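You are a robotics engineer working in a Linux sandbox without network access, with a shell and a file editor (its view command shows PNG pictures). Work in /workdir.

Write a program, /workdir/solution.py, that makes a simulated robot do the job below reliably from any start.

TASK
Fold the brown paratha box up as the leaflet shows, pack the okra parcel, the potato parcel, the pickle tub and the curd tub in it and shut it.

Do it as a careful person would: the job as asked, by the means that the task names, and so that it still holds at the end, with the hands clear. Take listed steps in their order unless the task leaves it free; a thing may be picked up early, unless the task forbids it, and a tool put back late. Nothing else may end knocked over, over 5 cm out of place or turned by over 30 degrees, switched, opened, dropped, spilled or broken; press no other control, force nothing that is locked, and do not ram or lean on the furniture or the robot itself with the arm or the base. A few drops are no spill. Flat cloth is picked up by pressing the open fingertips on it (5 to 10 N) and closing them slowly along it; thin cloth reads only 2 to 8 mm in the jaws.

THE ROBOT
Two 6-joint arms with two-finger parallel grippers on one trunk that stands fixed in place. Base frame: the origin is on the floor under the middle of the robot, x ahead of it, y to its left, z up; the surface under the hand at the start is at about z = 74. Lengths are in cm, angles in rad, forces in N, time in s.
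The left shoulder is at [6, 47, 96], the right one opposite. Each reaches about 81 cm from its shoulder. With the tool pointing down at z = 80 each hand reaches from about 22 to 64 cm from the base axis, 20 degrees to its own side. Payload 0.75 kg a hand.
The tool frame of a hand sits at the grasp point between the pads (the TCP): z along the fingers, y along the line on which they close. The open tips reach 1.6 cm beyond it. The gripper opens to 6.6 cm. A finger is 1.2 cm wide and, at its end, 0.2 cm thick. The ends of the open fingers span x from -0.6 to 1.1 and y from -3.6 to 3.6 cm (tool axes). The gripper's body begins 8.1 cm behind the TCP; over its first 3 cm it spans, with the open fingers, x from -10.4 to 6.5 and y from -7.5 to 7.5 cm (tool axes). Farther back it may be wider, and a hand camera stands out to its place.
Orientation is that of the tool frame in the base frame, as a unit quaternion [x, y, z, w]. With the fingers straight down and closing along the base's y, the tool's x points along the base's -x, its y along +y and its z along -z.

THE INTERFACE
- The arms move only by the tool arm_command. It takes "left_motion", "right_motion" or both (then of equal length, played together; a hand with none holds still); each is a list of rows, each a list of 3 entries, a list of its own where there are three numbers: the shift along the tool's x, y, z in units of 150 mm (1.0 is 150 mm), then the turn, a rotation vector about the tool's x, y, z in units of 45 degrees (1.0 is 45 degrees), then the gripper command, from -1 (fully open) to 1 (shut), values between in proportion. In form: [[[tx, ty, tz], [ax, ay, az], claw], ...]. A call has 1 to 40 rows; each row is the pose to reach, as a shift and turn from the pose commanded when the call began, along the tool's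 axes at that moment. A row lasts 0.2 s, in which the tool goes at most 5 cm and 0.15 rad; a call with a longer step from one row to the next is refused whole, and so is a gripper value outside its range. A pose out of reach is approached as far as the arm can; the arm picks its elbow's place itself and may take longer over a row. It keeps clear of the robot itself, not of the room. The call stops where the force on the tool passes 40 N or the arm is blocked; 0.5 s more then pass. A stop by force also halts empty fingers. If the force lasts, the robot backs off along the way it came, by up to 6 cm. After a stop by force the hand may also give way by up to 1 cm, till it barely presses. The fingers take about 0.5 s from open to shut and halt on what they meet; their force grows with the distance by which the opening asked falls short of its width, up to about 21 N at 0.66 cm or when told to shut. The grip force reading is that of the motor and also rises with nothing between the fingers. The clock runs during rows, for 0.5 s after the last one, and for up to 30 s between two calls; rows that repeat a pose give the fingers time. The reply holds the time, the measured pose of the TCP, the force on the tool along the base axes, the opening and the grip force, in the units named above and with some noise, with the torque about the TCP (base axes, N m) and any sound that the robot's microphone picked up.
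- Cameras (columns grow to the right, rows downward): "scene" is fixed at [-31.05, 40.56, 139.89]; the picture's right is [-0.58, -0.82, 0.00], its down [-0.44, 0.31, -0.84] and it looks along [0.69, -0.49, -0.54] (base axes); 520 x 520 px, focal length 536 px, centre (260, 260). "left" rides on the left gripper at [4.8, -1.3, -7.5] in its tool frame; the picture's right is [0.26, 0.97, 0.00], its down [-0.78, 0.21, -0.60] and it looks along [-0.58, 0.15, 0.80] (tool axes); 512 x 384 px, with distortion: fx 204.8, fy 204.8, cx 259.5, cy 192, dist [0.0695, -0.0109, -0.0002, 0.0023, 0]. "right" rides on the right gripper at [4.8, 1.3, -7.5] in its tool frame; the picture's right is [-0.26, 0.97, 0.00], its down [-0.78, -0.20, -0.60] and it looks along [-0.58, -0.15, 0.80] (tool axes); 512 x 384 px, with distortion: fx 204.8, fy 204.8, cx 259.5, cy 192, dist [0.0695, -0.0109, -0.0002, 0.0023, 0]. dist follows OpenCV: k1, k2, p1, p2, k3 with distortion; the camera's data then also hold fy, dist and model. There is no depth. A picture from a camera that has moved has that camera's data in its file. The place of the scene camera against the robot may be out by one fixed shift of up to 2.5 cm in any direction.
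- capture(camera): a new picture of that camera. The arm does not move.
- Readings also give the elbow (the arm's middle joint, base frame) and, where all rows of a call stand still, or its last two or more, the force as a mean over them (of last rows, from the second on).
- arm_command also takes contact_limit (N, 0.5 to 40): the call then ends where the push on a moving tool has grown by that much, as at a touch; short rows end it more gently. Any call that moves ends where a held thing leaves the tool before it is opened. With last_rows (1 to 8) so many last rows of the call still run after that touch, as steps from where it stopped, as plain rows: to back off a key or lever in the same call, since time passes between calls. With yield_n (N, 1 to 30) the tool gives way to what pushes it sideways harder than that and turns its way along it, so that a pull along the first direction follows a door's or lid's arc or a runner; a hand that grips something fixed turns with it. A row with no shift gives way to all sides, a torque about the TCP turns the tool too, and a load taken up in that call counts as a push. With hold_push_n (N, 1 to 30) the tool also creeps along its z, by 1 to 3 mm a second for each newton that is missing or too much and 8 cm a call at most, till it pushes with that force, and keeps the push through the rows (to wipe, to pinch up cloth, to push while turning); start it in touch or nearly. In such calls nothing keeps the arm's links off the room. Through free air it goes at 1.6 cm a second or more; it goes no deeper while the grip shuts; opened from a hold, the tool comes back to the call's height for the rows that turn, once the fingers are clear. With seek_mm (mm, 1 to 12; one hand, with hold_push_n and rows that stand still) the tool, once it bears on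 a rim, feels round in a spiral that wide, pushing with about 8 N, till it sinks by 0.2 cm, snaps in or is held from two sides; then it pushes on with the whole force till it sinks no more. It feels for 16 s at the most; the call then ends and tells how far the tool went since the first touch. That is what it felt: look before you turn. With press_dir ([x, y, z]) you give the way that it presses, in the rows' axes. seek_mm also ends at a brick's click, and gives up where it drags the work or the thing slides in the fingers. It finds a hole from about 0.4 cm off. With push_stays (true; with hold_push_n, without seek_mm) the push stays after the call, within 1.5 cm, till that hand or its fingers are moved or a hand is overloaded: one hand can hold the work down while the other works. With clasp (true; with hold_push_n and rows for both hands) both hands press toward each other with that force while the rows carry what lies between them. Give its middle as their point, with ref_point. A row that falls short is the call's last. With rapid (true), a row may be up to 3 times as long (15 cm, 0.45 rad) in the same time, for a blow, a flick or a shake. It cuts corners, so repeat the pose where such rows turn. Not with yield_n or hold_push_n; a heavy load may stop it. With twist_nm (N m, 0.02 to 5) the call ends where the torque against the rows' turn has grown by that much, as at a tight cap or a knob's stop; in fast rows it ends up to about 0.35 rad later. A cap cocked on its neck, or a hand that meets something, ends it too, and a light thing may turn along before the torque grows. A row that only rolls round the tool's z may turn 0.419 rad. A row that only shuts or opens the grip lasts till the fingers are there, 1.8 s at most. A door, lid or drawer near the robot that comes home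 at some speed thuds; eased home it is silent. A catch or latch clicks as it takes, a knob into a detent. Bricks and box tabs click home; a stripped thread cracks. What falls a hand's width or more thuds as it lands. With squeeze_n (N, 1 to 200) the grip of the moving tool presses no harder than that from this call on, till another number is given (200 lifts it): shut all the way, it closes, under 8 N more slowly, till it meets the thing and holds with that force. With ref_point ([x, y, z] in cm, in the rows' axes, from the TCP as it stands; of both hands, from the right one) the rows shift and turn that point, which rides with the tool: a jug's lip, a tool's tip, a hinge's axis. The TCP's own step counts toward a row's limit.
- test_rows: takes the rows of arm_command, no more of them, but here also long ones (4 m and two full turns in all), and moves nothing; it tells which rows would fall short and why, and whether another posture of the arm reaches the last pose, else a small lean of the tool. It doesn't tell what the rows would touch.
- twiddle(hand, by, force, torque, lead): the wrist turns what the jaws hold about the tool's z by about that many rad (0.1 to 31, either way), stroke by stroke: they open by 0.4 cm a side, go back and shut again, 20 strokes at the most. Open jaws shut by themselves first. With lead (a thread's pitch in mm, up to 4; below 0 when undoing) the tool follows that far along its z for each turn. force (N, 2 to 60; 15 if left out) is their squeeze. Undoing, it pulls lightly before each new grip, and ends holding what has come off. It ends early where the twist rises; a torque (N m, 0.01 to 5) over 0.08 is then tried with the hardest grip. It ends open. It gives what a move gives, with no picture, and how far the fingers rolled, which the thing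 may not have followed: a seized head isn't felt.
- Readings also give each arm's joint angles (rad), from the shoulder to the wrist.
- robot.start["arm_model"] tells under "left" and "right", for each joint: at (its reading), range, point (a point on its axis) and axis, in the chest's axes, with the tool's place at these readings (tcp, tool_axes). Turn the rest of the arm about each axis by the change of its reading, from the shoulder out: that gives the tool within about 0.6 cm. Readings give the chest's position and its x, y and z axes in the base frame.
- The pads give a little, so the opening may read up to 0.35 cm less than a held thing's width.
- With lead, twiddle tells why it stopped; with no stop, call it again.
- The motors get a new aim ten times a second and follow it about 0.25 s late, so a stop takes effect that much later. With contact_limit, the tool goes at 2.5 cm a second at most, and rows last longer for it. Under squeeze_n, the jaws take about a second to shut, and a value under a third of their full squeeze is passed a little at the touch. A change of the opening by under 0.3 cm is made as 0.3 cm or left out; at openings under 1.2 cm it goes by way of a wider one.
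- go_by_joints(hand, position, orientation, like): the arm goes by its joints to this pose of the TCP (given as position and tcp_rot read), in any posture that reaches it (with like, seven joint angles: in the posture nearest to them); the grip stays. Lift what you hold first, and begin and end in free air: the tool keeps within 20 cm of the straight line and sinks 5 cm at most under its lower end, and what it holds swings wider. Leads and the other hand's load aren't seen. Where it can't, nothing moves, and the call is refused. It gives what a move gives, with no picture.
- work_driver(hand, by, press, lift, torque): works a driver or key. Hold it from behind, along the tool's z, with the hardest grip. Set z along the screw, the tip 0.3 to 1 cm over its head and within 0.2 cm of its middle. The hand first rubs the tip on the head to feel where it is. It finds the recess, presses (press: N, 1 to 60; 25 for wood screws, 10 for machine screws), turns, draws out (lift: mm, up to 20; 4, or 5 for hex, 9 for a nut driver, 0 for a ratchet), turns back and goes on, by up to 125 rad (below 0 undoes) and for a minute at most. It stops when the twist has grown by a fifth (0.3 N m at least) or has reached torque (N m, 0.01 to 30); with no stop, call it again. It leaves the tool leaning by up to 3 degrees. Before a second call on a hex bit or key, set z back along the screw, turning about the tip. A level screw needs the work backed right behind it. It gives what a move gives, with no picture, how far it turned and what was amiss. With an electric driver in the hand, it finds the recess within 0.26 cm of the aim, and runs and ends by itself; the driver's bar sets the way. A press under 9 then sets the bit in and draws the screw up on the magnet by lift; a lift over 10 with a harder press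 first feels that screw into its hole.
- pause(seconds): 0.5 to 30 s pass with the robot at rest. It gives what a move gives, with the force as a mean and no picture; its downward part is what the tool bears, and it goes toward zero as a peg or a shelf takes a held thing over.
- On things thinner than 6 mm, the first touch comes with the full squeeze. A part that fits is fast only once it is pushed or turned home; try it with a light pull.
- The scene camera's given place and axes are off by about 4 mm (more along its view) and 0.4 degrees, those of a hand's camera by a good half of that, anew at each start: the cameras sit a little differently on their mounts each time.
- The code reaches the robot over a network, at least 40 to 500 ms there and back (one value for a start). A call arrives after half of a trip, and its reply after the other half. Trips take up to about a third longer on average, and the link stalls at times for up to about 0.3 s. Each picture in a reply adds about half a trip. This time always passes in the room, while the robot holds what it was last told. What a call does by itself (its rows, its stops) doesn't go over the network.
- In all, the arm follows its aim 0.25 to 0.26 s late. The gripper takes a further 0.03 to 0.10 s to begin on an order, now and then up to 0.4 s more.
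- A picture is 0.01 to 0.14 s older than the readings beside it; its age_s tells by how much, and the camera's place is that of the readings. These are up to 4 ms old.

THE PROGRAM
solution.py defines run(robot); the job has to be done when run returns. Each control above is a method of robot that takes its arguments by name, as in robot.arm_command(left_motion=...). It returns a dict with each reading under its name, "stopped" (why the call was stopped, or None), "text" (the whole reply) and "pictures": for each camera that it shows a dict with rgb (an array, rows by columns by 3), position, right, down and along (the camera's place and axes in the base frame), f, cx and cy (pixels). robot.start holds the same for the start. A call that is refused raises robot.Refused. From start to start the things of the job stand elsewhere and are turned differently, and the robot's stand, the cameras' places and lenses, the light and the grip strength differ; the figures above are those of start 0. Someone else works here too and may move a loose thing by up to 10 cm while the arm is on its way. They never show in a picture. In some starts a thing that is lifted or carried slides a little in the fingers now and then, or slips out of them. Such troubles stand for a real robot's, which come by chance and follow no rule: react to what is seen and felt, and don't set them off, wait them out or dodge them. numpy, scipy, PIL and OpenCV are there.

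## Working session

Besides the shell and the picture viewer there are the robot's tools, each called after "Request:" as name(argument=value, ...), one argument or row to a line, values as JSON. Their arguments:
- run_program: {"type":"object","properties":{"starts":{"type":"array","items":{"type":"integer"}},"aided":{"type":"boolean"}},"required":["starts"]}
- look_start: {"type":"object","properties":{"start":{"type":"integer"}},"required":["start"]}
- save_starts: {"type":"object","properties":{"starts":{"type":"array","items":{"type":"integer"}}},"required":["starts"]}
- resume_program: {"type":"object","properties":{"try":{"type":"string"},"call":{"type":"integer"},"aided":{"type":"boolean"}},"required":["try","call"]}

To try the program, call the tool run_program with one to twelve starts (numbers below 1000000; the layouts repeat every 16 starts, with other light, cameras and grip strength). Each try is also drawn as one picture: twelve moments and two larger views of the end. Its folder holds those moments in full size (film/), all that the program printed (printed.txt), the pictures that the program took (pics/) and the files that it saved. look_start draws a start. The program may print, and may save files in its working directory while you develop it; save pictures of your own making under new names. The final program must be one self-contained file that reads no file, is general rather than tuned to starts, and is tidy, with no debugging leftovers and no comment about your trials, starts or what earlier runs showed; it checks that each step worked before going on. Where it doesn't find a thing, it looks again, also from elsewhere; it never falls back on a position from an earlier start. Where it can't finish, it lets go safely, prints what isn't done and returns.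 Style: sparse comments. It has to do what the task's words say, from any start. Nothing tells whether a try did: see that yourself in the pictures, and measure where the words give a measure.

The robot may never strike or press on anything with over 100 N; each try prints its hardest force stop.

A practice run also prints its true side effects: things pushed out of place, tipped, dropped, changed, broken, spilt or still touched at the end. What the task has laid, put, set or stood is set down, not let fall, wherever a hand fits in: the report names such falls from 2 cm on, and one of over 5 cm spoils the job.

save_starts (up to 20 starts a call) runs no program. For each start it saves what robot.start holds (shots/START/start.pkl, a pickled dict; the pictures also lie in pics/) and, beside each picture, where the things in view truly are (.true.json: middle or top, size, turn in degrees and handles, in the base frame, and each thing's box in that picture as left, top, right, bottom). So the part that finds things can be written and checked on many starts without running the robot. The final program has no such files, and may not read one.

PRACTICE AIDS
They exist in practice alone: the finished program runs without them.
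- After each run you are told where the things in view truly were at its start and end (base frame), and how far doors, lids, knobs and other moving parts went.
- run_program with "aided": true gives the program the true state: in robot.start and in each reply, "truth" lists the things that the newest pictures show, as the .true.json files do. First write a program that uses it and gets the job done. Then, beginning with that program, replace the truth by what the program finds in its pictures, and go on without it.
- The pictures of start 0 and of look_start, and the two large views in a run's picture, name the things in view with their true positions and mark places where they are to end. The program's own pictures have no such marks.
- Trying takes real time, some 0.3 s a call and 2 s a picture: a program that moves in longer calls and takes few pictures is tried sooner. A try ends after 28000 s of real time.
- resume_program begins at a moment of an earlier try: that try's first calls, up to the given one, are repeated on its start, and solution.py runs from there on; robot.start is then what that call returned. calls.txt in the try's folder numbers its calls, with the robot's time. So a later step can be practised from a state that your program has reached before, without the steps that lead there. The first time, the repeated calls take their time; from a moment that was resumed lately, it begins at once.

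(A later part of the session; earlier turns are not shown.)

```bash
cd /workdir/src; wc -l *.py | tail -40; cat main.py; cat job.py
```

```text
    21 lg.py
    15 lg2.py
    38 lib.py
    14 main.py
    17 o1.py
    27 o2.py
    19 o3.py
    17 o4.py
    19 p1.py
    17 p2.py
   313 pack.py
    16 ph.py
    10 plot.py
    11 r1.py
   191 rig.py
    36 room.py
    20 rooms.py
   339 see.py
   347 shop.py
    21 smoke_probe.py
     7 sw.py
    20 t1.py
    34 t10.py
    81 t11.py
     7 t12.py
     8 t13.py
     9 t14.py
     9 t15.py
    23 t16.py
    17 t17.py
    12 t2.py
    26 t3.py
    21 t4.py
    13 t5.py
    23 t6.py
    25 t7.py
    25 t8.py
    10 t9.py
   440 works.py
  3426 total


def run(robot):
    job = Job(robot)
    for number, step in enumerate(job.steps):
        try:
            step()
        except (Trouble, Balked, robot.Refused) as trouble:
            print("Stopped:", str(trouble) or "a hand was held up on its way")
            print("Not done:", ", ".join(step.__name__.replace("_", " ") for step in job.steps[number:]))
            if job.shop:
                job.shop.withdraw(1.2 if step == job.pack else FULL_GAP)
            return
    print("The box is folded, packed and shut.")


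class Job:
    def __init__(self, robot):
        self.rig = Rig(robot)
        self.eyes = Eyes(self.rig)
        self.shop = None
        self.steps = [self.survey, self.sides, self.ears, self.inner_wall, self.front_wall, self.roll, self.lid_flaps,
                      self.back_ears, self.back_wall, self.pack, self.shut]

    def survey(self):
        views = self.eyes.calibrate()
        self.shop = Shop(self.rig, self.eyes, Room(views, self.eyes.card))

    def easiest_first(self, works):
        shop = self.shop
        while works:
            here = shop.card.place[None]
            work = max(works, key=lambda w: shop.rate(w, here)[2][0] + 3 * min(shop.room_for(w.shapes, here)[0], 0))
            shop.carry_out(work)
            works.remove(work)

    def sides(self):
        self.easiest_first([Fold(self.shop, name + " side", (9.6 * s, 0), (s, 0), s, 5.19, 171, 87, (2, -2, -5, 5))
                            for name, s in (("left", 1), ("right", -1))])

    def ears(self):
        self.easiest_first([Ear(self.shop, sx, sy) for sx in (-1, 1) for sy in (1, -1)])

    def inner_wall(self):
        self.shop.carry_out(Fold(self.shop, "inner wall", (0, 15.375), (0, 1), -1, 5.315, 152, 65, (-2, 0, 2)))

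    def front_wall(self):
        self.shop.carry_out(FrontWall(self.shop))

    def roll(self):
        self.shop.carry_out(Roll(self.shop))

    def lid_flaps(self):
        works = [Fold(self.shop, name + " lid wing", (9.24 * s, -26.5), (s, 0), s, 4.52, 174, 88, (0, 2, -2))
                 for name, s in (("left", 1), ("right", -1))]
        self.easiest_first(works + [Fold(self.shop, "lid flap", (0, -34.45), (0, -1), 1, 4.49, 120, 55, (0, 2, -2))])

    def back_ears(self):
        self.shop.carry_out(BackEars(self.shop))

    def back_wall(self):
        try:
            self.shop.carry_out(BackWall(self.shop))
        except Trouble:
            self.back_ears()
            self.shop.carry_out(BackWall(self.shop))

    def pack(self):
        self.shop.carry_out(Pack(self.shop, order()))

    def shut(self):
        self.shop.carry_out(Shut(self.shop))
        for hand in HANDS:
            self.rig.park(hand, self.shop.over)
```

```bash
cd /workdir/src; cat rig.py shop.py
```

```text
class Trouble(Exception):
    """A step of the job did not work."""


class Rig:
    """Moves the hands along paths given as true poses in the base frame."""

    LEVER = np.array([45.0, 45.0, 35.0, 15.0, 25.0, 8.0])

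    def __init__(self, robot):
        self.robot = robot
        self.reading, self.clicks, self.adrift = robot.start, 0, set(HANDS)
        self.arms = {hand: Arm(hand, robot.start) for hand in HANDS}
        self.opening = {hand: self.gap(hand) for hand in HANDS}
        self.aim, self.target, self.lead, self.load, self.sag = {}, {}, {}, {}, {}
        for hand in HANDS:
            self.give_up(hand)
            p, R = self.aim[hand]
            if np.linalg.norm(rotvec(R.T @ DOWN)) < 0.05:
                self.aim[hand] = p + 0.7 * UP, DOWN

    def give_up(self, hand):
        """The robot has dropped its aim and holds the hand where it is."""
        self.aim[hand], self.target[hand] = self.read_pose(hand), self.joints(hand)
        self.lead[hand] = -self.arms[hand].droop(self.target[hand])[0]
        self.load[hand], self.sag[hand] = np.zeros((2, 6))

    def joints(self, hand):
        return np.array(self.reading[hand + "_joint angles"])[Arm.USED]

    def read_pose(self, hand):
        return np.array(self.reading[hand + "_position"]), self.arms[hand].forward(self.joints(hand))[1]

    def pose(self, hand):
        return self.arms[hand].corrected(self.joints(hand), *self.read_pose(hand))

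    def goal(self, hand):
        return self.arms[hand].true_pose(self.target[hand])

    def gap(self, hand):
        return self.reading[hand + "_finger_gap"]

    def squeeze(self, hand):
        return self.reading[hand + "_finger_force"]

    def force(self, hand):
        return np.array(self.reading[hand + "_ft_force"])

    def look(self, camera):
        picture = dict(self.robot.capture(camera=camera)["pictures"][camera])
        picture["camera"] = camera
        if camera in HANDS:
            picture["joints"], picture["gap"] = self.joints(camera), self.gap(camera)
        return picture

    def last(self, hand, rows):
        return rows[-1] if rows else (self.target[hand], self.opening[hand], self.load[hand])

    def rows(self, hand, ways, step=3.5, turn=0.09, push=None, at=(0.4, 0, 1.55), after=()):
        """Joint angles, openings and loads, row by row, through (position, orientation[, opening]) waypoints."""
        arm, (q, gap, load), out = self.arms[hand], self.last(hand, after), list(after)
        p, R = arm.true_pose(q)
        for number, way in enumerate(ways):
            p1, R1 = np.asarray(way[0], float), way[1]
            gap1 = way[2] if len(way) > 2 else gap
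            w = rotvec(R.T @ R1)
            n = max(1, math.ceil(max(np.linalg.norm(p1 - p) / step, np.linalg.norm(w) / turn) - 1e-6))
            for k in range(1, n + 1):
                q = arm.joints_for(p + (p1 - p) * k / n, R @ rot(w * k / n), q)[0]
                wanted = np.zeros(6) if push is None else arm.give(q, push, np.asarray(at, float))
                load = load + (wanted - load) / (1 if number else n - k + 1)
                out.append((q, gap + (gap1 - gap) * k / n, load))
            p, R, gap = p1, R1, gap1
        return out

    def play(self, hand, rows, carrying=False, **options):
        """Sends rows, led a little to make up for the joints' friction; tells if they all ran."""
        arm, stuck = self.arms[hand], None
        while rows:
            (p0, R0), motion, passed = self.aim[hand], [], []
            p, R = p0, R0
            for number, (q, gap, load) in enumerate(rows):
                weight, friction = arm.droop(q)
                lead = np.clip(self.lead[hand] + 6 * (q - self.target[hand]), -friction, friction)
                p1, R1 = arm.forward(q + weight + load + lead + self.sag[hand])
                w = rotvec(R.T @ R1)
                n = 1 + int(max(np.linalg.norm(p1 - p) / 4.9, np.linalg.norm(w) / 0.145))
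                if len(motion) + n > 40:
                    break
                claw = 1.0 if gap <= 0 else float(np.clip((3.3 - gap) / 3.39, -1, 1))
                for s in np.arange(1, n + 1) / n:
                    motion.append([(R0.T @ (p + s * (p1 - p) - p0) / 15).tolist(),
                                   (rotvec(R0.T @ R @ rot(s * w)) * 4 / math.pi).tolist(), claw])
                    passed.append(number + 1)
                p, R = self.aim[hand] = p1, R1
                self.target[hand], self.opening[hand], self.load[hand], self.lead[hand] = q, gap, load, lead
            self.reading = self.robot.arm_command(**{hand + "_motion": motion}, **options)
            self.clicks += "".join(re.findall(r"heard:.*", self.reading["text"])).count("click")
            stop = re.search(r"stopped in row (\d+)(.*held thing left)?", self.reading["text"])
            if stop or hand + " hand out of reach" in self.reading["text"]:
                self.adrift = set(HANDS)
            if stop and self.load[partner(hand)].any():
                self.aim[partner(hand)] = self.read_pose(partner(hand))
            if stop:
                rows = rows[passed[min(int(stop[1]), len(passed)) - 1] - 1:]
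                self.opening[hand] = rows[0][1]
            if stop and stop[2] and not carrying:
                self.aim[hand] = self.read_pose(hand)
                rows, stuck = rows[len(rows) == stuck:], len(rows)
            elif self.reading["stopped"] or hand + " hand out of reach" in self.reading["text"]:
                self.give_up(hand)
                return False
            else:
                rows = rows[passed[-1]:]
        return True

    def move(self, hand, *ways, step=3.5, turn=0.09, push=None, at=(0.4, 0, 1.55), **options):
        return self.play(hand, self.rows(hand, ways, step, turn, push, at), **options)

    def grip(self, hand, gap, **options):
        return self.play(hand, [(self.target[hand], gap, self.load[hand])] * 3, **options)

    def go(self, hand, *ways, within=0.15, **options):
        """A move through free air that works off what friction and sag leave between the hand and its target."""
        if not self.move(hand, *ways, **options):
            return False
        sag, offs = self.sag[hand], []
        for attempt in range(5):
            p, R = self.pose(hand)
            offs.append(np.linalg.norm(p - ways[-1][0]) + 8 * np.linalg.norm(rotvec(R.T @ ways[-1][1])))
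            if attempt == 4 and offs[-1] > min(0.9, max(0.4, 0.8 * offs[0])):
                self.sag[hand] = sag
            if attempt == 4 or offs[-1] < 2 * within:
                break
            lack = self.target[hand] - self.joints(hand)
            lack = np.clip(lack, -0.03, 0.03) * (np.abs(lack) > 0.4 * within / self.LEVER)
            full = 0.85 * np.sign(lack) * self.arms[hand].droop(self.target[hand])[1]
            led = self.lead[hand] * full >= 0.8 * full ** 2
            self.lead[hand] = np.where(led, self.lead[hand], full)
            self.sag[hand] = np.clip(self.sag[hand] + led * lack, -0.035, 0.035)
            if not self.play(hand, [(self.target[hand], self.opening[hand], self.load[hand])]):
                return False
        return True

    def joint_rows(self, hand, p, R, gap, after=()):
        """A way through free air by the joints, which keeps the wrist from winding up; never lower than its ends."""
        arm, q0, rows = self.arms[hand], self.last(hand, after)[0], list(after)
        q1 = arm.joints_for(np.asarray(p, float), R)[0]
        poses = [arm.forward(q0 + s * (q1 - q0)) for s in np.linspace(0, 1, 21)]
        n = math.ceil(20 * max(max(np.linalg.norm(b[0] - a[0]) / 4.2, np.linalg.norm(rotvec(a[1].T @ b[1])) / 0.12)
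                               for a, b in zip(poses, poses[1:])) + 1e-6)
        low = min(poses[0][0][2], poses[-1][0][2])
        near = min(arm.off_trunk(*poses[0]), arm.off_trunk(*poses[-1]), 1)
        for k in range(1, n + 1):
            q = q0 + k / n * (q1 - q0)
            p, R = arm.forward(q)
            aside = np.maximum(vec(near - arm.off_trunk(p, R), 0, low - p[2]), 0)
            rows.append((arm.inverse(p + aside, R, q)[0], gap, np.zeros(6)))
        return rows

    def fly(self, hand, p, R, gap=FULL_GAP, over=0.0, **options):
        """Rises to the height `over`, travels and comes down again."""
        p0, R0 = self.goal(hand)
        self.sag[hand] = 0.6 * self.sag[hand]
        rows = self.rows(hand, [(vec(*p0[:2], over), R0)] if p0[2] < over - 0.5 else [])
        rows = self.joint_rows(hand, vec(*p[:2], max(over, p[2])), R, gap, rows)
        arrived = self.play(hand, self.rows(hand, [(p, R)] if p[2] < over else [], after=rows), **options)
        if arrived and not options.get("carrying"):
            self.pin(hand)
        return arrived

    def pin(self, hand):
        """Rows count from the robot's own aim, which a stop shifts; this sets it outright."""
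        if hand not in self.adrift or self.load[partner(hand)].any():
            return
        self.sag[hand] = np.zeros(6)
        q = self.target[hand] + self.arms[hand].droop(self.target[hand])[0] + self.lead[hand]
        p, R = self.arms[hand].forward(q)
        try:
            self.reading = self.robot.go_by_joints(hand=hand, position=p.tolist(), orientation=Rotation.from_matrix(R).as_quat().tolist(),
                                                   like=np.insert(q, 2, 0).tolist())
        except self.robot.Refused:
            return
        self.aim[hand] = p, R
        self.adrift.remove(hand)

    def park(self, hand, over=0.0):
        place = vec(30, 38 if hand == "left" else -52, 102)
        return np.linalg.norm(self.goal(hand)[0] - place) < 2 or self.fly(hand, place, DOWN, over=over)


class Balked(Exception):
    """A hand was stopped on its way."""


class Crease:
    """Hand poses at a crease of the box; `out` points along the flat flap. One fingertip is inside, one outside."""

    def __init__(self, card, point, out, side, skew=0):
        self.point, self.out, self.side, self.skew = card.at(*point), card.towards(*out), side, skew

    def offset(self, finger, gap):
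        return vec(0.4 - np.clip(self.skew / 20, -0.5, 0.5), -finger * self.side * gap / 2, 1.55)

    def pose(self, finger, along, height, lean, gap, ask=None):
        """The inner (-1) or outer (1) fingertip, or their middle (0), at this place."""
        upright = axes(-UP, -self.side * self.out) @ rot_y(math.radians(self.skew))
        R = rot(np.cross(self.out, UP) * math.radians(lean)) @ upright
        return self.point + along * self.out + height * UP - R @ self.offset(finger, gap), R, gap if ask is None else ask

    def between(self, outer, inner, less=0.0):
        span = np.subtract(outer, inner)
        gap = np.linalg.norm(span)
        return self.pose(1, *outer, math.degrees(math.atan2(span[1], span[0])), gap, max(0.01, gap - less))


class Work:
    """A step on the box, with the hand poses and box shapes that it needs. The first pose is the one to look from."""

    hand, side, tries = "right", 1, 6
    options, shapes, unsure = [(0,)], [{}], {}

    def __init__(self, shop):
        self.shop, self.rig, self.card = shop, shop.rig, shop.card
        self.handicap = dict.fromkeys(self.options, 0.0)
        self.trim, self.failures = np.zeros(3), []

    def cost(self, option):
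        return self.handicap[option] + abs(option[0]) / 25

    def blame(self, option, place):
        self.handicap[option] += 0.4
        self.failures.append(place)

    def liking(self, places):
        """Places at which the step has failed are liked less."""
        return -0.5 * sum(np.exp(-(((places - place) * (1, 1, 15)) ** 2).sum(1) / 12) for place in self.failures)

    def gained(self):
        return False

    def check(self, option):
        self.shop.look_from(*self.shop.aside(self, option))
        self.shop.hover(self, option)
        return self.done()

    def go(self, *ways, hand=None, **options):
        if not self.rig.go(hand or self.hand, *ways, **options):
            raise Balked

    def move(self, *ways, hand=None, **options):
        if not self.rig.move(hand or self.hand, *ways, **options):
            raise Balked

    def tip(self, k, finger, hand=None):
        p, R = self.rig.pose(hand or self.hand)
        d = p + R @ k.offset(finger, self.rig.gap(hand or self.hand)) - k.point
        return d @ k.out, d[2]

    def bear(self, k, ways, want, gain=0.0, step=1.0, turn=0.06, **options):
        """Follows waypoints while the inner fingertip presses; the push is trimmed towards the wanted force."""
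        rig = self.rig
        done = rig.move(self.hand, *ways, step=step, turn=turn, push=want + self.trim, at=k.offset(-1, rig.gap(self.hand)), **options)
        if done:
            self.trim = self.trim + gain * np.clip(want + rig.force(self.hand), -8, 8)
        return done


class Drag(Work):
    """Slides the box by a raised side."""

    options = list(itertools.product((0, 15, -15), (0, 5, -5), (1, -1)))
    GRIP, PLACES = 1.5, np.mgrid[24:53:1.0, -44:-3:1.5, -0.7:0.71:0.07].reshape(3, -1).T

    def cost(self, option):
        skew, along, side = option
        if self.card["left side" if side > 0 else "right side"] < 55:
            return np.inf
        return super().cost(option) + abs(along) / 10 + (side < 0) / 2

    def places(self):
        return self.PLACES

    @staticmethod
    def crease(card, skew, along, side):
        return Crease(card, (9.6 * side, along), (side, 0), side, skew)

    def poses(self, card, *option):
        k = self.crease(card, *option)
        return [("right", *k.pose(0, 0, height, 0, 0)[:2]) for height in (14, self.GRIP)]

    def along(self, places, option):
        return [self.poses(self.card.posed(place), *option)[1] for place in places]

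    def do(self, place, *option):
        ways = [pose[1:] for pose in self.along(np.linspace(self.card.place, place, 5), option)]
        self.slide(self.crease(self.card, *option), ways)
        self.card.state[[0, 1, 5]] = place
        self.move((ways[-1][0] + 7 * UP, ways[-1][1]))

    def slide(self, k, ways):
        name = "left side" if k.side > 0 else "right side"
        middle = 2.6 * math.cos(math.radians(self.card[name]))
        self.shop.touched({name: (50, 100)})
        self.go(k.pose(0, middle, 7.5, 0, 5), k.pose(0, middle, self.GRIP, 0, 5), squeeze_n=200)
        self.move(k.pose(0, 0, self.GRIP, 0, 0.3, 0), step=0.4)
        self.rig.grip(self.hand, 0)
        self.go(*ways[1:], step=2.0, turn=0.06)
        self.rig.grip(self.hand, 5)


class Shove(Drag):
    """Slides the box without turning it, with the fingertips pressed on its floor."""

    options, GRIP = list(itertools.product((0, 15, -15), (-7, -2), (0, 5, -5))), 0.17

    def cost(self, option):
        return Work.cost(self, option) + (option[1] + 7) / 5 + abs(option[2]) / 8 + 0.8

    def places(self):
        return np.unique(self.PLACES * (1, 1, 0), axis=0) + (0, 0, self.card.heading)

    @staticmethod
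    def crease(card, skew, along, across):
        return Crease(card, (across, along), (1, 0), 1, skew)

    def slide(self, k, ways):
        self.shop.touched()
        self.go(k.pose(0, 0, 7.5, 0, 0.4), k.pose(0, 0, 1, 0, 0.4), within=0.3)
        self.move(*ways[:1] * 3, *ways[1:], step=1.0, push=-8 * UP)
        p, R = ways[-1]
        self.move((p + (p - self.rig.pose(self.hand)[0]) * (1, 1, 0), R), step=1.0, push=-8 * UP)
        self.move((self.rig.pose(self.hand)[0] + UP, R))


class Shop:
    """Brings the box to where a step can be done, looks at it, and has the step done until it shows."""

    SEEN = 0.55

    def __init__(self, rig, eyes, room):
        self.rig, self.eyes, self.card, self.room = rig, eyes, eyes.card, room
        self.unsure, self.views, self.seen_from, self.slides, self.trying = {}, [], None, (), None

    @property
    def over(self):
        """A height at which the hands pass over the box."""
        return max(self.card.rim()[:, 2].max() + 5.5, TABLE + 11)

    def reach(self, poses, places):
        """By about how many cm the hands can pass through these poses, shifted and turned by each of the places."""
        turn, shift = rot_z(places[:, 2]), places * (1, 1, 0)
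        slack, spins = np.full(len(places), 2.0), {hand: np.zeros(len(places)) for hand in HANDS}
        for hand, p, R in poses:
            live, arm = slack > -2, self.rig.arms[hand]
            p, R = turn[live] @ p + shift[live], turn[live] @ R
            spin = arm.joints_for(p, R)[0][:, 5]
            wound, spins[hand][live] = np.abs(spin - spins[hand][live]) > math.pi, spin
            slack[live] = np.minimum(slack[live], np.where(wound, -5, self.room.hand_slack(arm, p, R)))
        return slack

    def slack(self, work, option, places):
        return self.reach(work.poses(self.card.posed(np.zeros(3)), *option), places)

    def room_for(self, shapes, places):
        rims = np.vstack([self.card.posed(np.zeros(3), shape).rim()[::2] for shape in shapes])
        return self.room.box_slack(rims @ rot_z(places[:, 2]).swapaxes(1, 2) + (places * (1, 1, 0))[:, None])

    def rate(self, work, places):
        """The best option for each place, with its slack and its merit."""
        slack = np.array([self.slack(work, option, places) for option in work.options])
        merit = np.minimum(slack, 0.7 + 0.4 * (slack - 0.7)) + 3 * np.minimum(slack - 0.2, 0)
        merit -= np.array([work.cost(option) for option in work.options])[:, None]
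        best, each = merit.argmax(0), np.arange(len(places))
        return best, slack[best, each], merit[best, each]

    @staticmethod
    def comfort(room):
        return 3 * np.minimum(room - 0.5, 0) + 0.4 * np.minimum(room, 4)

    def plan(self, work):
        """How and where to slide the box for a step; None if it is best left where it is."""
        here = self.card.place[None]
        (_, (slack,), (merit,)), room = self.rate(work, here), self.room_for(work.shapes, here)[0]
        merit += work.liking(here)
        if slack > 0 and room > 0.8 and merit > -1.2:
            return None
        for drag in map(copy.copy, self.slides):
            start = np.array([self.slack(drag, option, here)[0] - 2 * drag.handicap[option] - 10 * np.isinf(drag.cost(option))
                              for option in drag.options])
            if start.max() > -1:
                break
        else:
            return None
        drag.options = [option for option, slack in zip(drag.options, start) if slack >= min(start.max(), 0.3)]
        places = drag.places()
        rooms = self.room_for([{}] + work.shapes, places)
        places, rooms = places[rooms > -1], rooms[rooms > -1]
        _, _, merits = self.rate(work, places)
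        holds, _, holding = self.rate(drag, places)
        merits += work.liking(places) + self.comfort(rooms) + np.minimum(holding, 0)
        merits -= np.linalg.norm((places - here) * (1, 1, 20), axis=1) / 40
        least = min(self.room_for([{}], here)[0], 0) - 0.3
        for k in np.argsort(-merits)[:1500]:
            if merits[k] < merit + self.comfort(room) + 0.4:
                break
            way, hold = np.linspace(here[0], places[k], 9), drag.options[holds[k]]
            if self.room_for([{}], way[1:]).min() > least:
                if self.reach(drag.along(way, hold), np.zeros((1, 3))) > min(start.max(), 0) - 0.3:
                    return drag, places[k], hold
        return None

    def vantage(self, hand, target, wish):
        """The pose nearest to a wished place from which a hand's camera faces the target."""
        ps = wish + np.mgrid[-12:13:3, -12:13:3, 0:1].reshape(3, -1).T
        options = [(p, self.eyes.facing(p, target, roll), roll) for p in ps for roll in range(-90, 91, 30)]
        p, R, roll = (np.array(column) for column in zip(*options))
        slack = np.minimum(self.room.hand_slack(self.rig.arms[hand], p, R), 10 * (-0.55 - R[:, 2, 2]))
        best = (20 * np.minimum(slack - 1, 0) - np.linalg.norm(p - wish, axis=1) - np.abs(roll) / 20).argmax()
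        return p[best], R[best]

    def fly(self, hand, p, R, gap=FULL_GAP):
        if not self.rig.fly(hand, p, R, gap, self.over):
            raise Balked

    def touched(self, hinges=()):
        self.unsure.update(hinges)
        self.views = []

    def track(self, hand):
        """Updates the box from a new picture and the last ones since it was touched; tells how well it fits."""
        card, was = self.card, self.card.state.copy()
        unsure = {name: span for name, span in self.unsure.items() if name not in card.locked}
        self.views = self.views[-2:] + [self.eyes.view(hand)]
        share = card.track(self.views, unsure)
        if share < 0.7 and len(self.views) > 1:
            card.state, self.views = was.copy(), self.views[-1:]
            share = card.track(self.views, unsure)
        if share < self.SEEN:
            card.state, self.views = was, []
        self.seen_from = self.rig.goal(hand)
        return share

    def watch(self, hand):
        """Updates the box from a hand's camera; looks from elsewhere if it is not plainly where it was thought to be."""
        card, was = self.card, self.card.state.copy()
        if self.track(hand) < 0.7 or np.abs((card.state - was)[[0, 1, 5]] * (1, 1, 8)).max() > 3:
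            sign = 1 if hand == "left" else -1
            for aside in ((-6, 10 * sign), (4, 14 * sign), (-8, 0), None):
                if aside is None:
                    raise Trouble("the box was lost from sight")
                wish = vec(*(card.centre[:2] + aside), max(self.over + 4, TABLE + 24))
                self.fly(hand, *self.vantage(hand, card.at(0, -3), wish))
                if self.track(hand) >= self.SEEN:
                    break
        if len(self.views) > 1:
            self.unsure = {}

    @staticmethod
    def near(one, other):
        return np.linalg.norm(one[0] - other[0]) < 4 and np.linalg.norm(rotvec(one[1].T @ other[1])) < 0.35

    def look_from(self, hand, p, R):
        """Looks at the box from about this pose, unless the hand has just done so; tells if it had."""
        self.rig.park(partner(hand), self.over)
        self.rig.pin(partner(hand))
        if not self.near((p, R), self.rig.goal(hand)):
            self.fly(hand, p, R)
        self.rig.pin(hand)
        if self.views and self.near(self.seen_from, self.rig.goal(hand)):
            return True
        self.watch(hand)
        return False

    def aside(self, work, option):
        """The pose from which a step is watched, swung to one side, where the angles of the flaps show better."""
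        hand, p, R = work.poses(self.card, *option)[0]
        for angle in (36, -36, 26, -26, 16):
            turn = rot(R[:, 0] * math.radians(angle * work.side))
            pose = vec(*p[:2], TABLE) + turn[:, 2] / turn[2, 2] * (max(p[2], self.over + 1) - TABLE), turn @ R
            if self.room.hand_slack(self.rig.arms[hand], *pose) > 0.2:
                return (hand, *pose)
        return hand, p, R

    def hover(self, work, option):
        """Has the hand wait over its work, and look at the box from there."""
        for _ in range(3):
            if self.look_from(*work.poses(self.card, *option)[0]):
                return
        self.fly(*work.poses(self.card, *option)[0])

    def approach(self, work):
        for attempt in range(4):
            plan = self.plan(work) if attempt < 3 else None
            if plan:
                drag, place, hold = plan
                self.trying = drag, hold
                self.hover(drag, hold)
                drag.do(place, *hold)
            option = work.options[self.rate(work, self.card.place[None])[0][0]]
            self.trying = work, option
            before = self.slack(work, option, self.card.place[None])[0]
            if before > -1.5:
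                self.hover(work, option)
                if self.slack(work, option, self.card.place[None])[0] > min(before, 0.3) - 0.6:
                    return option
        raise Trouble("there is no place for the box at which the hands reach to " + work.title)

    def withdraw(self, wider=FULL_GAP):
        """Lets go and lifts both hands off the box."""
        self.touched()
        for hand in HANDS:
            p, R = self.rig.pose(hand)
            if p[2] < self.over - 1:
                p = p + 0.8 * UP
                self.rig.move(hand, (p, R), (p, R), *[(p, R, min(self.rig.gap(hand) + wider, FULL_GAP))] * 3)
                back = p - 4 * R[:, 2]
                self.rig.move(hand, (back, R), (vec(*back[:2], max(self.over, back[2])), R), step=2)

    def carry_out(self, work):
        self.slides = Drag(self), Shove(self)
        for _ in range(work.tries):
            try:
                option = self.approach(work)
                self.touched(work.unsure)
                work.do(*option)
                self.touched()
                if work.check(option):
                    return
                if not work.gained():
                    work.blame(option, self.card.place)
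            except Balked:
                step, option = self.trying
                step.blame(option, self.card.place)
                self.withdraw()
        raise Trouble("could not " + work.title)
```

```bash
cd /workdir/src; cat works.py
```

```text
def flap_edge(width, angle):
    """The outer lower edge of a raised flap: how far out from its crease and how high."""
    a = math.radians(angle)
    return vec(width * math.cos(a) + 0.1 * math.sin(a), width * math.sin(a) - 0.1 * math.cos(a) + 0.1)


class Fold(Work):
    """Overbends a flap in strokes: one fingertip holds the card down, the other finger moves the flap."""

    LEAN, HAIR, tries = 41, 0.014, 20

    def __init__(self, shop, name, middle, out, side, width, peak, enough, spots):
        self.name, self.middle, self.out, self.side = name, middle, out, side
        self.width, self.peak, self.enough, self.spots = width, peak, enough, spots
        self.title, self.unsure, self.shapes = "fold the " + name, {name: (0, 111)}, [{name: 20}, {name: 90}]
        self.options = list(itertools.product((0, 10, -10, 20, -20), spots))
        self.stance = max(3.2, 0.5 - flap_edge(width, peak) @ (1, math.tan(math.radians(self.LEAN))))
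        self.reached = self.began = self.strokes = 0
        super().__init__(shop)

    def cost(self, option):
        return super().cost(option) + 0.15 * self.spots.index(option[1])

    def crease(self, card, skew, spot):
        return Crease(card, np.add(self.middle, spot * np.abs(self.out[::-1])), self.out, self.side, skew)

    def poses(self, card, *option):
        k, out = self.crease(card, *option), flap_edge(self.width, self.rest())[0]
        clear, lean = (0.4, -2.2) if self.flat() else (0.9, 0)
        poses = [k.pose(0, 1, 14, 0, FULL_GAP), k.pose(1, out + clear, 0.2, lean, FULL_GAP)]
        poses += [k.pose(-1, -inside, 0.2, lean, gap)
                  for inside, lean, gap in ((1, 14, 6), (3, 24, 6), (1, 38, 5.5), (3, self.LEAN, 5), (self.stance + 0.4, self.LEAN, 1))]
        return [(self.hand, p, R) for p, R, _ in poses]

    def rest(self):
        return self.card[self.name] if self.card[self.name] > 6 else 0

    def load(self):
        """How far what the flap carries stands out beyond its edge, and how high."""
        return 0.0, 0.0

    def flat(self):
        return flap_edge(self.width, self.rest())[1] + self.load()[1] < 0.9

    def done(self):
        overbent = self.reached > self.peak - 12 or self.began > self.enough
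        return overbent and self.rest() > self.enough - 7 * (self.strokes > 1)

    def gained(self):
        return self.rest() > self.began + 5

    def do(self, *option):
        k, rest, flat = self.crease(self.card, *option), self.rest(), self.flat()
        self.began, self.trim = rest, np.zeros(3)
        inside, depth = self.pick(k, rest) if flat else self.take(k, rest)
        if rest and not flat:
            self.reached = self.bend(k, rest, inside, depth)
        else:
            self.reached = self.swing(k, rest + (16 if flat else 3), inside, depth) if self.rig.squeeze(self.hand) > 2.5 else 0
        self.strokes += self.reached > self.peak - 12
        self.card[self.name] = max(rest, 0.61 * (self.reached - 16))
        if self.reached > 130:
            self.shop.touched({name: (-84, 0) for name, panel in Card.PANELS.items() if panel[0] == self.name})
        self.release(k, self.shop.aside(self, option)[1:])

    def pick(self, k, rest):
        """Pinches a flat flap by its edge, with the outer fingertip a hair above the table, and lifts it a little."""
        rig, hand, (out, depth), lean = self.rig, self.hand, flap_edge(self.width, rest), -2.2
        self.go(*(k.pose(1, out + 0.4, height, lean, FULL_GAP) for height in (2.5, 0.45)), within=0.1, squeeze_n=200)
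        inside, table = rig.gap(hand) - out - 0.4, np.inf
        for force in (6, 14):
            self.bear(k, [k.pose(-1, -inside, 0.17, lean, rig.gap(hand), FULL_GAP)] * 2, -force * UP)
        for _ in range(9):
            outer, inner = self.tip(k, 1)[1], self.tip(k, -1)[1]
            if inner > 0.9:
                raise Balked
            table = min(table, outer)
            if outer > table + self.HAIR and inner - outer < 0.2:
                break
            lean += max(0.2, 5 * (inner - outer - 0.135 + self.HAIR))
            self.bear(k, [k.pose(-1, -inside, 0.17, lean, rig.gap(hand), FULL_GAP)], -20 * UP)
        inside, push = -self.tip(k, -1)[0], -20 * UP - 6 * k.out
        gap = inside + out
        for _ in range(3):
            self.bear(k, [k.pose(-1, -inside, 0.17, lean, gap, gap - 0.55)] * 3, push, squeeze_n=8)
            gap = rig.gap(hand)
            if rig.squeeze(hand) > 3.5:
                break
        k.point = k.point + (self.tip(k, 1)[0] - out + 0.05) * k.out
        inside = -self.tip(k, -1)[0]
        self.bear(k, [k.pose(-1, -inside, 0.17, lean + more, gap, gap - 0.6) for more in (0.4, 0.8, 1.3, 2, 3, 5, 7.5)], push, turn=0.14)
        return inside, depth

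    def take(self, k, rest):
        """Sets the fingers astride the flap; tells how far inside the one stands and how deep the other has the edge."""
        rig, hand = self.rig, self.hand
        (out, depth), (overhang, rim) = flap_edge(self.width, rest), self.load()
        gap, far = min(FULL_GAP, out + self.stance), max(out, 0.1) + overhang
        self.go(*(k.pose(1, far + 0.9, height, 0, gap) for height in (depth + rim + 2.5, 0.8)), squeeze_n=200)
        self.go(k.pose(1, far - 0.2, min(0.6, depth + rim - 0.5), 0, gap), step=0.45)
        k.point = k.point + min(self.tip(k, 1)[0] - far - 0.05, 0.2) * k.out
        inside = rig.gap(hand) - far
        for force in (6, 12):
            self.bear(k, [k.pose(-1, -inside, 0.17, 0, rig.gap(hand), gap)] * 2, -force * UP)
        if depth < 1.5:
            self.bear(k, [k.pose(-1, -inside, 0.17, 0, inside + out, inside + out - 0.6)] * 3, -18 * UP, squeeze_n=6)
            k.point = k.point + (self.tip(k, 1)[0] - out + 0.05) * k.out
        if self.tip(k, -1)[1] > 0.9:
            raise Balked
        return -self.tip(k, -1)[0], depth - self.tip(k, 1)[1]

    def arc(self, k, angles, inside, depth, nip):
        """Poses that lean the hand inwards and close it as the flap goes over, short of where its edge would jam."""
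        steps = []
        for angle in angles:
            reach = flap_edge(self.width, angle) + (inside, -0.17)
            span, slope = np.linalg.norm(reach), math.degrees(math.atan2(reach[1], reach[0]))
            lean = max(slope - math.degrees(math.asin(min(1, depth / span))), angle - 80, 0)
            if lean > self.LEAN and angle - self.LEAN < 42:
                break
            lean = min(lean, self.LEAN)
            gap = span * math.cos(math.radians(slope - lean))
            if angle > 90 + lean:
                gap = (inside * math.sin(math.radians(angle)) + 0.17) / math.sin(math.radians(angle - lean))
            steps.append((angle, k.pose(-1, -inside, 0.17, lean, gap, max(0.01, gap - nip))))
        return steps

    def swing(self, k, first, inside, depth):
        """One quick stroke with the edge pinched; tells the angle reached."""
        angles, ways = zip(*self.arc(k, [*np.arange(first, 42, 8), 44, 47, 50, 53], inside, depth, 0.8))
        self.bear(k, ways, -26 * UP - 4 * k.out, step=2, turn=0.14, squeeze_n=8, carrying=True)
        return angles[-1] if self.rig.squeeze(self.hand) > 1 else 20

    def bend(self, k, rest, inside, depth):
        """A slow stroke, till the flap jams or has gone far enough; tells the angle reached, which the inner finger bounds."""
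        rig, gentle = self.rig, inside < 2.15
        last = min(self.peak, 40 + 24 * inside if gentle else 180)
        steps = self.arc(k, np.arange(rest + 3, last + 1, 3.0), inside, depth, 0.8 if gentle else 0.35)
        reached, least = rest, np.inf
        for group in np.array_split(np.arange(len(steps)), len(steps) // 4 or 1) if steps else ():
            angles, ways = zip(*(steps[i] for i in group))
            if not self.bear(k, ways, -26 * UP - 4 * k.out, 0.5, squeeze_n=12 if gentle else 200):
                break
            lag = (rig.pose(self.hand)[0] - rig.goal(self.hand)[0]) @ k.out
            if angles[-1] < 105 and lag > least + 0.45:
                break
            reached, least = angles[-1], min(least, lag)
        return min(reached, 120 + 12 * inside)

    def release(self, k, away):
        """Lets the flap spring back; the inner fingertip holds the box meanwhile, unless the flap lies on it."""
        rig, hand = self.rig, self.hand
        along, fingers, gap = self.tip(k, -1)[0], rig.pose(hand)[1][:, 2], rig.gap(hand)
        lean = min(self.LEAN, math.degrees(math.atan2(fingers @ k.out, -fingers[2])))
        if gap > 1.6:
            self.bear(k, [k.pose(-1, along, 0.17, lean, wider) for wider in np.arange(FULL_GAP, min(gap, 6.5), -0.4)[::-1]], -18 * UP)
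            ways = [k.pose(-1, along - 0.2, 1.5, lean, FULL_GAP)]
        else:
            ways = [k.pose(-1, along, 0.9, lean, gap, rig.opening[hand])] * 2
            ways += [k.pose(-1, along, 0.9, lean, wider) for wider in np.arange(FULL_GAP, gap + 0.6, -0.8)[::-1]]
            ways += [k.pose(-1, along, 1.0, max(0, min(lean, self.rest() - 80)), FULL_GAP)]
        self.move(*ways, k.pose(-1, along + 0.3, 8 + 0.6 * self.load()[1], 0, FULL_GAP), away)


class FrontWall(Fold):
    """Raises the front wall, with its inner wall already bent, far enough for a finger to get under it."""

    def __init__(self, shop):
        super().__init__(shop, "front wall", (0, 9.95), (0, 1), -1, 5.72, 68, 22, (-2, 0, 2))
        self.unsure = {"front wall": (0, 60), "left side": (62, 100), "right side": (62, 100)}
        self.shapes = [{}]

    def load(self):
        return max(0, 5.1 * math.cos(math.radians(self.rest() + self.card["wall top"] + self.card["inner wall"] + 2))), 5.1

    def done(self):
        return self.rest() > self.enough


class Ear(Work):
    """Turns an ear in: one fingertip stands inside the corner, the other sweeps round it."""

    ANCHOR, PEAK, BEHIND = vec(-2.3, -2.6), 135, [(3.7, 0.1), (2.9, 1.5), (1.6, 2.7)]
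    options = [(0, 1), (0, -1)]

    def __init__(self, shop, sx, sy):
        self.signs, side = vec(sx, sy), "left" if sx > 0 else "right"
        self.name = "%s %s ear" % (side, "front" if sy > 0 else "back")
        self.title, self.unsure = "turn in the " + self.name, {self.name: (-84, 111), side + " side": (62, 100)}
        super().__init__(shop)

    def cost(self, option):
        return super().cost(option) + 0.5 * (option[1] < 0)

    def pose(self, card, way, finger, height):
        span = np.subtract(finger, self.ANCHOR)
        k = Crease(card, self.signs * (self.ANCHOR + (9.6, 9.7)), self.signs * unit(span), -way * self.signs[1])
        return k, k.pose(-1, 0, height, 4, min(FULL_GAP, np.linalg.norm(span)))

    def sweep(self, angle):
        clear = 0.85 - 0.75 * min(1, angle / 110)
        return max(3.0, self.ANCHOR @ polar(angle + 90)) * polar(angle + 90) + clear * polar(angle)

    def poses(self, card, _, way):
        stations = [(self.BEHIND[0], 14), (self.BEHIND[0], 0.2)] + [(self.sweep(angle), 0.2) for angle in (0, 70, self.PEAK)]
        return [(self.hand, *self.pose(card, way, *station)[1][:2]) for station in stations]

    def done(self):
        return self.card[self.name] > 55

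    def check(self, option):
        self.shop.hover(self, option)
        return self.done() or super().check(option)

    def do(self, _, way):
        def pose(finger, height):
            return self.pose(self.card, way, finger, height)

        self.go(*(pose(self.BEHIND[0], height)[1] for height in (7, 1.0)), squeeze_n=200)
        k, down = pose(self.BEHIND[0], 0.17)
        self.trim = np.zeros(3)
        for force in (4, 14):
            self.bear(k, [down] * 2, -force * UP)
        if self.tip(k, -1)[1] > 0.9:
            raise Balked
        steps = [pose(finger, 0.17) for finger in self.BEHIND[1:] + [self.sweep(angle) for angle in range(0, self.PEAK + 1, 15)]]
        for i in range(0, len(steps), 2):
            self.bear(steps[i][0], [step[1] for step in steps[i:i + 2]], -18 * UP, 0.5)
        self.card[self.name] = 72
        opened = [(self.sweep(self.PEAK), 0.8)] * 2 + [(self.ANCHOR + gap * polar(120), 0.8) for gap in (1.2, 2.2)]
        self.move(*(pose(*station)[1] for station in opened + [((-2.6, 3.6), 1), ((-2.6, 3.6), 8)]), step=1.5)


class Roll(Work):
    """The right hand holds the floor down; the left raises the front wall, rolls the inner wall over and pinches
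    both together. Then the right presses on their top till the tabs click."""

    hand, title = "left", "roll the front wall over and latch it"
    options = list(itertools.product((-25, -15, -33), (12, 0, 22)))
    shapes, unsure = [{}, {"front wall": 10}], {"front wall": (15, 65), "left side": (62, 100), "right side": (62, 100)}
    LOCKS = ["front wall", "wall top", "inner wall", "left side", "right side", "left front ear", "right front ear"]

    def cost(self, option):
        return self.handicap[option] + abs(option[0] + 25) / 12 + abs(option[1] - 12) / 25

    @staticmethod
    def creases(card, skew, hold_skew):
        return Crease(card, (-1.5, 9.95), (0, 1), -1, skew), Crease(card, (1.5, -7.5), (1, 0), -1, hold_skew), Crease(card, (7, 9.6), (1, 0), -1)

    @staticmethod
    def under(angle, clear=0.0):
        """The place of a fingertip whose finger bears the front wall at this angle."""
        steep = max(angle, 55)
        along, height = 5.72 * polar(angle) - 1.4 * polar(steep) + (0.1 + clear) * polar(steep - 90)
        return vec(along, max(height + 0.1, 0.55))

    @staticmethod
    def rolling(k, angle):
        """One finger behind the front wall, the other tip on the inner wall as it points down by this angle."""
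        s = np.clip(angle / 60, 0, 1)
        inner = vec(0.3 - 0.75 * s, 5.75 - 0.45 * s) - 4 * polar(angle) + 0.1 * polar(angle + 90)
        lean, along = math.radians(np.interp(angle, (-15, 40, 70, 90), (33, 22, 10, 4))), 0.4 - 0.3 * s
        return k.between(vec(along, inner[1] - (along - inner[0]) * math.tan(lean)), inner, 0.2)

    @staticmethod
    def pinching(k):
        return k.pose(1, 0.1, 1.0, -1, 0.65, 0)

    def poses(self, card, *option):
        k, hold, top = self.creases(card, *option)
        left = [k.pose(1, *self.under(angle, 0.7), lean, FULL_GAP) for angle, lean in ((18, -35), (86, -43))]
        left += [self.rolling(k, angle) for angle in (-15, 40, 90)] + [self.pinching(k)]
        right = [hold.pose(0, 0, height, 0, 3) for height in (15, 0.2)] + [top.pose(0, 0, height, -30, 0) for height in (9, 5.5)]
        return [("right", p, R) for p, R, _ in right] + [("left", p, R) for p, R, _ in left]

    def done(self):
        return bool(self.card.locked)

    def follow(self, ways, trimmed, **options):
        """Moves on by a little; what the hand falls short of along some directions is added to the next move."""
        self.move(*[(p + self.trim, R, gap) for p, R, gap in ways], step=0.5, **options)
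        lack = ways[-1][0] - self.rig.pose(self.hand)[0]
        self.trim = self.trim + 0.6 * sum(np.clip(lack @ direction, -0.5, 0.5) * direction for direction in trimmed)
        if lack[2] < -2.0:
            raise Balked

    def do(self, *option):
        rig, card, shop = self.rig, self.card, self.shop
        _, hold, _ = self.creases(card, *option)
        self.go(hold.pose(0, 0, 8, 0, 3), hold.pose(0, 0, 1, 0, 3), hand="right")
        for force in (5, 20):
            self.move(*[hold.pose(0, 0, 0.2, 0, 3)] * 2, hand="right", push=-force * UP, at=hold.offset(0, 3))
        shop.fly("left", *shop.vantage("left", card.at(0, 8), card.at(-5, 23, 21)))
        if shop.track("left") < shop.SEEN:
            raise Balked
        k, _, top = self.creases(card, *option)
        first = self.under(card["front wall"], 0.7)
        shop.fly("left", *k.pose(1, *(first + 7 * polar(55)), -35, FULL_GAP))
        self.go(k.pose(1, *first, -35, FULL_GAP), step=2, squeeze_n=200)
        self.trim, rig.clicks = np.zeros(3), 0
        for angles in np.array_split(np.linspace(card["front wall"], 75, 9), 3) + [(80,), (83,), (85,), (86,)]:
            self.follow([k.pose(1, *self.under(angle), np.interp(angle, (60, 83), (-35, -43)), FULL_GAP) for angle in angles], (k.out, UP))
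        card["front wall"] = 48
        self.follow([k.pose(1, *self.under(86), -42, 5.6)] * 2, (k.out, UP))
        for angles in np.split(np.arange(-15, 91, 5), (1, 2, 3, 4, 5, 7, 9, 12, 15, 18, 21)):
            self.follow([self.rolling(k, angle) for angle in angles], (k.out,), push=-3 * UP)
        card["wall top"] = 28
        self.move(*[self.pinching(k)] * 3, squeeze_n=7)
        if self.latch(k, top):
            card.locked = self.LOCKS
            for name in self.LOCKS:
                card[name] = 90
        rig.grip("left", 3 if card.locked else FULL_GAP)
        self.move(k.pose(0, -0.2, 11, -10, rig.opening["left"]))

    def latch(self, k, top):
        """Presses on the top of the wall, whose place the pinching hand gives; tells if both tabs clicked."""
        rig = self.rig
        p, R = rig.goal("right")
        self.move((p + 9 * UP, R), hand="right")
        middle = top.point + (self.tip(k, 0)[0] + 0.23) * k.out
        for aside in (0, -0.5, 0.5):
            top.point = middle + aside * k.out
            self.go(top.pose(0, 0, 9, -30, 0), top.pose(0, 0, 6.5, -30, 0), hand="right", within=0.08)
            for force in (3, 12, 20, 27, 33, 38, 44, 50, 50):
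                rig.move("right", *[top.pose(0, 0, 5.5, -30, 0)] * 2, push=-force * UP)
                if rig.clicks > 1 or self.tip(top, 0, "right")[1] < 4.9:
                    break
            self.move(top.pose(0, 0, 9, -30, 0), hand="right")
            if rig.clicks > 1:
                return True
        return False


class Held(Work):
    """A step for which the left hand stands astride the front wall and presses on the floor of the box."""

    @staticmethod
    def holding(card, skew, height):
        k = Crease(card, (-2.5, 9.72), (0, 1), -1, skew)
        return k, k.pose(-1, -1.1, height, 5, 2.6)

    def cost(self, option):
        return self.handicap[option] + abs(option[0] + 20) / 25

    def poses(self, card, skew, *option):
        look = Crease(card, (-5, -14), (0, -1), 1).pose(0, 0, 17, 0, 0)
        return ([("right", p, R) for p, R, _ in [look] + self.reaching(card, *option)]
                + [("left", *self.holding(card, skew, height)[1][:2]) for height in (11, 0.2)])

    def do(self, skew, *option):
        rig, shop = self.rig, self.shop
        k, down = self.holding(self.card, skew, 0.17)
        above, entry, low = (self.holding(self.card, skew, height)[1] for height in (11, 6.5, 1))
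        shop.fly("left", *above)
        self.go(entry, hand="left")
        self.go(low, hand="left", step=2)
        for force in (5, 20):
            self.move(down, down, hand="left", push=-force * UP, at=k.offset(-1, 2.6))
        if self.tip(k, -1, "left")[1] > 0.9 or shop.track("right") < shop.SEEN:
            raise Balked
        self.work(*option)
        self.move(low, above, hand="left")


class BackEars(Held):
    """Overbends the back ears, so that they rest out of the back wall's way."""

    title = "set the back ears square"
    options = list(itertools.product((-25, -12, -35), (-12, 0, 12), (25, 12, 0)))
    unsure = {"left back ear": (50, 111), "right back ear": (50, 111)}

    def cost(self, option):
        return super().cost(option) + abs(option[1] + 12) / 60 + abs(option[2] - 25) / 60

    @staticmethod
    def pushing(card, sign, skew, angle, height=3.7, clear=0.0):
        normal = polar(-angle)
        x, y = 3.2 * polar(-angle - 90) + normal * (0.1 + clear + vec(0.6, 0.45))
        return Crease(card, (sign * (9.6 + x), y - 9.7), (0, -1), 1, skew).pose(0, 0, height, 0, 0)

    def reaching(self, card, *skews):
        return [self.pushing(card, sign, skew, angle) for sign, skew in zip((1, -1), skews) for angle in (70, 166)]

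    def done(self):
        return min(self.card[name] for name in self.unsure) > 81

    def work(self, *skews):
        for sign, skew, name in zip((1, -1), skews, self.unsure):
            first = min(self.card[name], 70)
            self.go(*(self.pushing(self.card, sign, skew, first, height, 1) for height in (9, 3.7)))
            self.move(*(self.pushing(self.card, sign, skew, angle) for angle in (80, 95, 110, 125, 140, 155, 166)), step=0.6)
            self.card[name] = 90
            self.move(*(self.pushing(self.card, sign, skew, *way) for way in ((130,), (90,), (80, 3.7, 0.5), (80, 9, 0.5))), step=1.5)


class BackWall(Held):
    """Takes the lid by its flap and swings it over the box, which creases the back wall."""

    title, tries = "raise the back wall", 2
    options = list(itertools.product((-25, -12, -35), (0, 12, -12)))
    shapes = [{"back wall": 10}, {"back wall": 90}]
    unsure = {"back wall": (0, 60), "lid": (-30, 30), "lid flap": (40, 100)}

    def cost(self, option):
        return super().cost(option) + abs(option[1]) / 25

    @staticmethod
    def swung(card, skew, angle, gap=0, up=0.0, pull=-0.15):
        flap = (24.5 + pull) * polar(angle) + (2.4 + up) * polar(min(angle + 63, 135))
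        return Crease(card, (0, -9.95), (0, -1), 1, skew).pose(0, *flap, min(angle - 27, 45), gap)

    def reaching(self, card, skew):
        return [self.swung(card, skew, angle) for angle in range(0, 104, 17)]

    def done(self):
        return lid_end(self.card)[1] > 2.2

    def work(self, skew):
        card = self.card
        first = math.degrees(math.atan2(*lid_end(card)[::-1]))
        self.shop.fly("right", *self.swung(card, skew, first, 3, 9, 0))
        self.go(self.swung(card, skew, first, 3, 0, 0), step=2)
        self.rig.grip("right", 0, squeeze_n=200)
        self.move(*(self.swung(card, skew, angle) for angle in np.linspace(first, 103, 21)))
        self.move(*(self.swung(card, skew, angle) for angle in range(95, 29, -5)))
        self.rig.grip("right", 3)
        card["back wall"], card["lid"] = 20, -2
        self.move(self.swung(card, skew, 30, 3, 6))


def on_lid(wall, lid, distance, off=0.0):
    """A place on the lid's outside, as seen along the back wall's lower crease."""
    return 5.28 * polar(wall) + distance * polar(wall + lid) + off * polar(wall + lid - 90) + (0, 0.1)


def lid_end(card):
    return on_lid(card["back wall"], card["lid"], 19.22)
```

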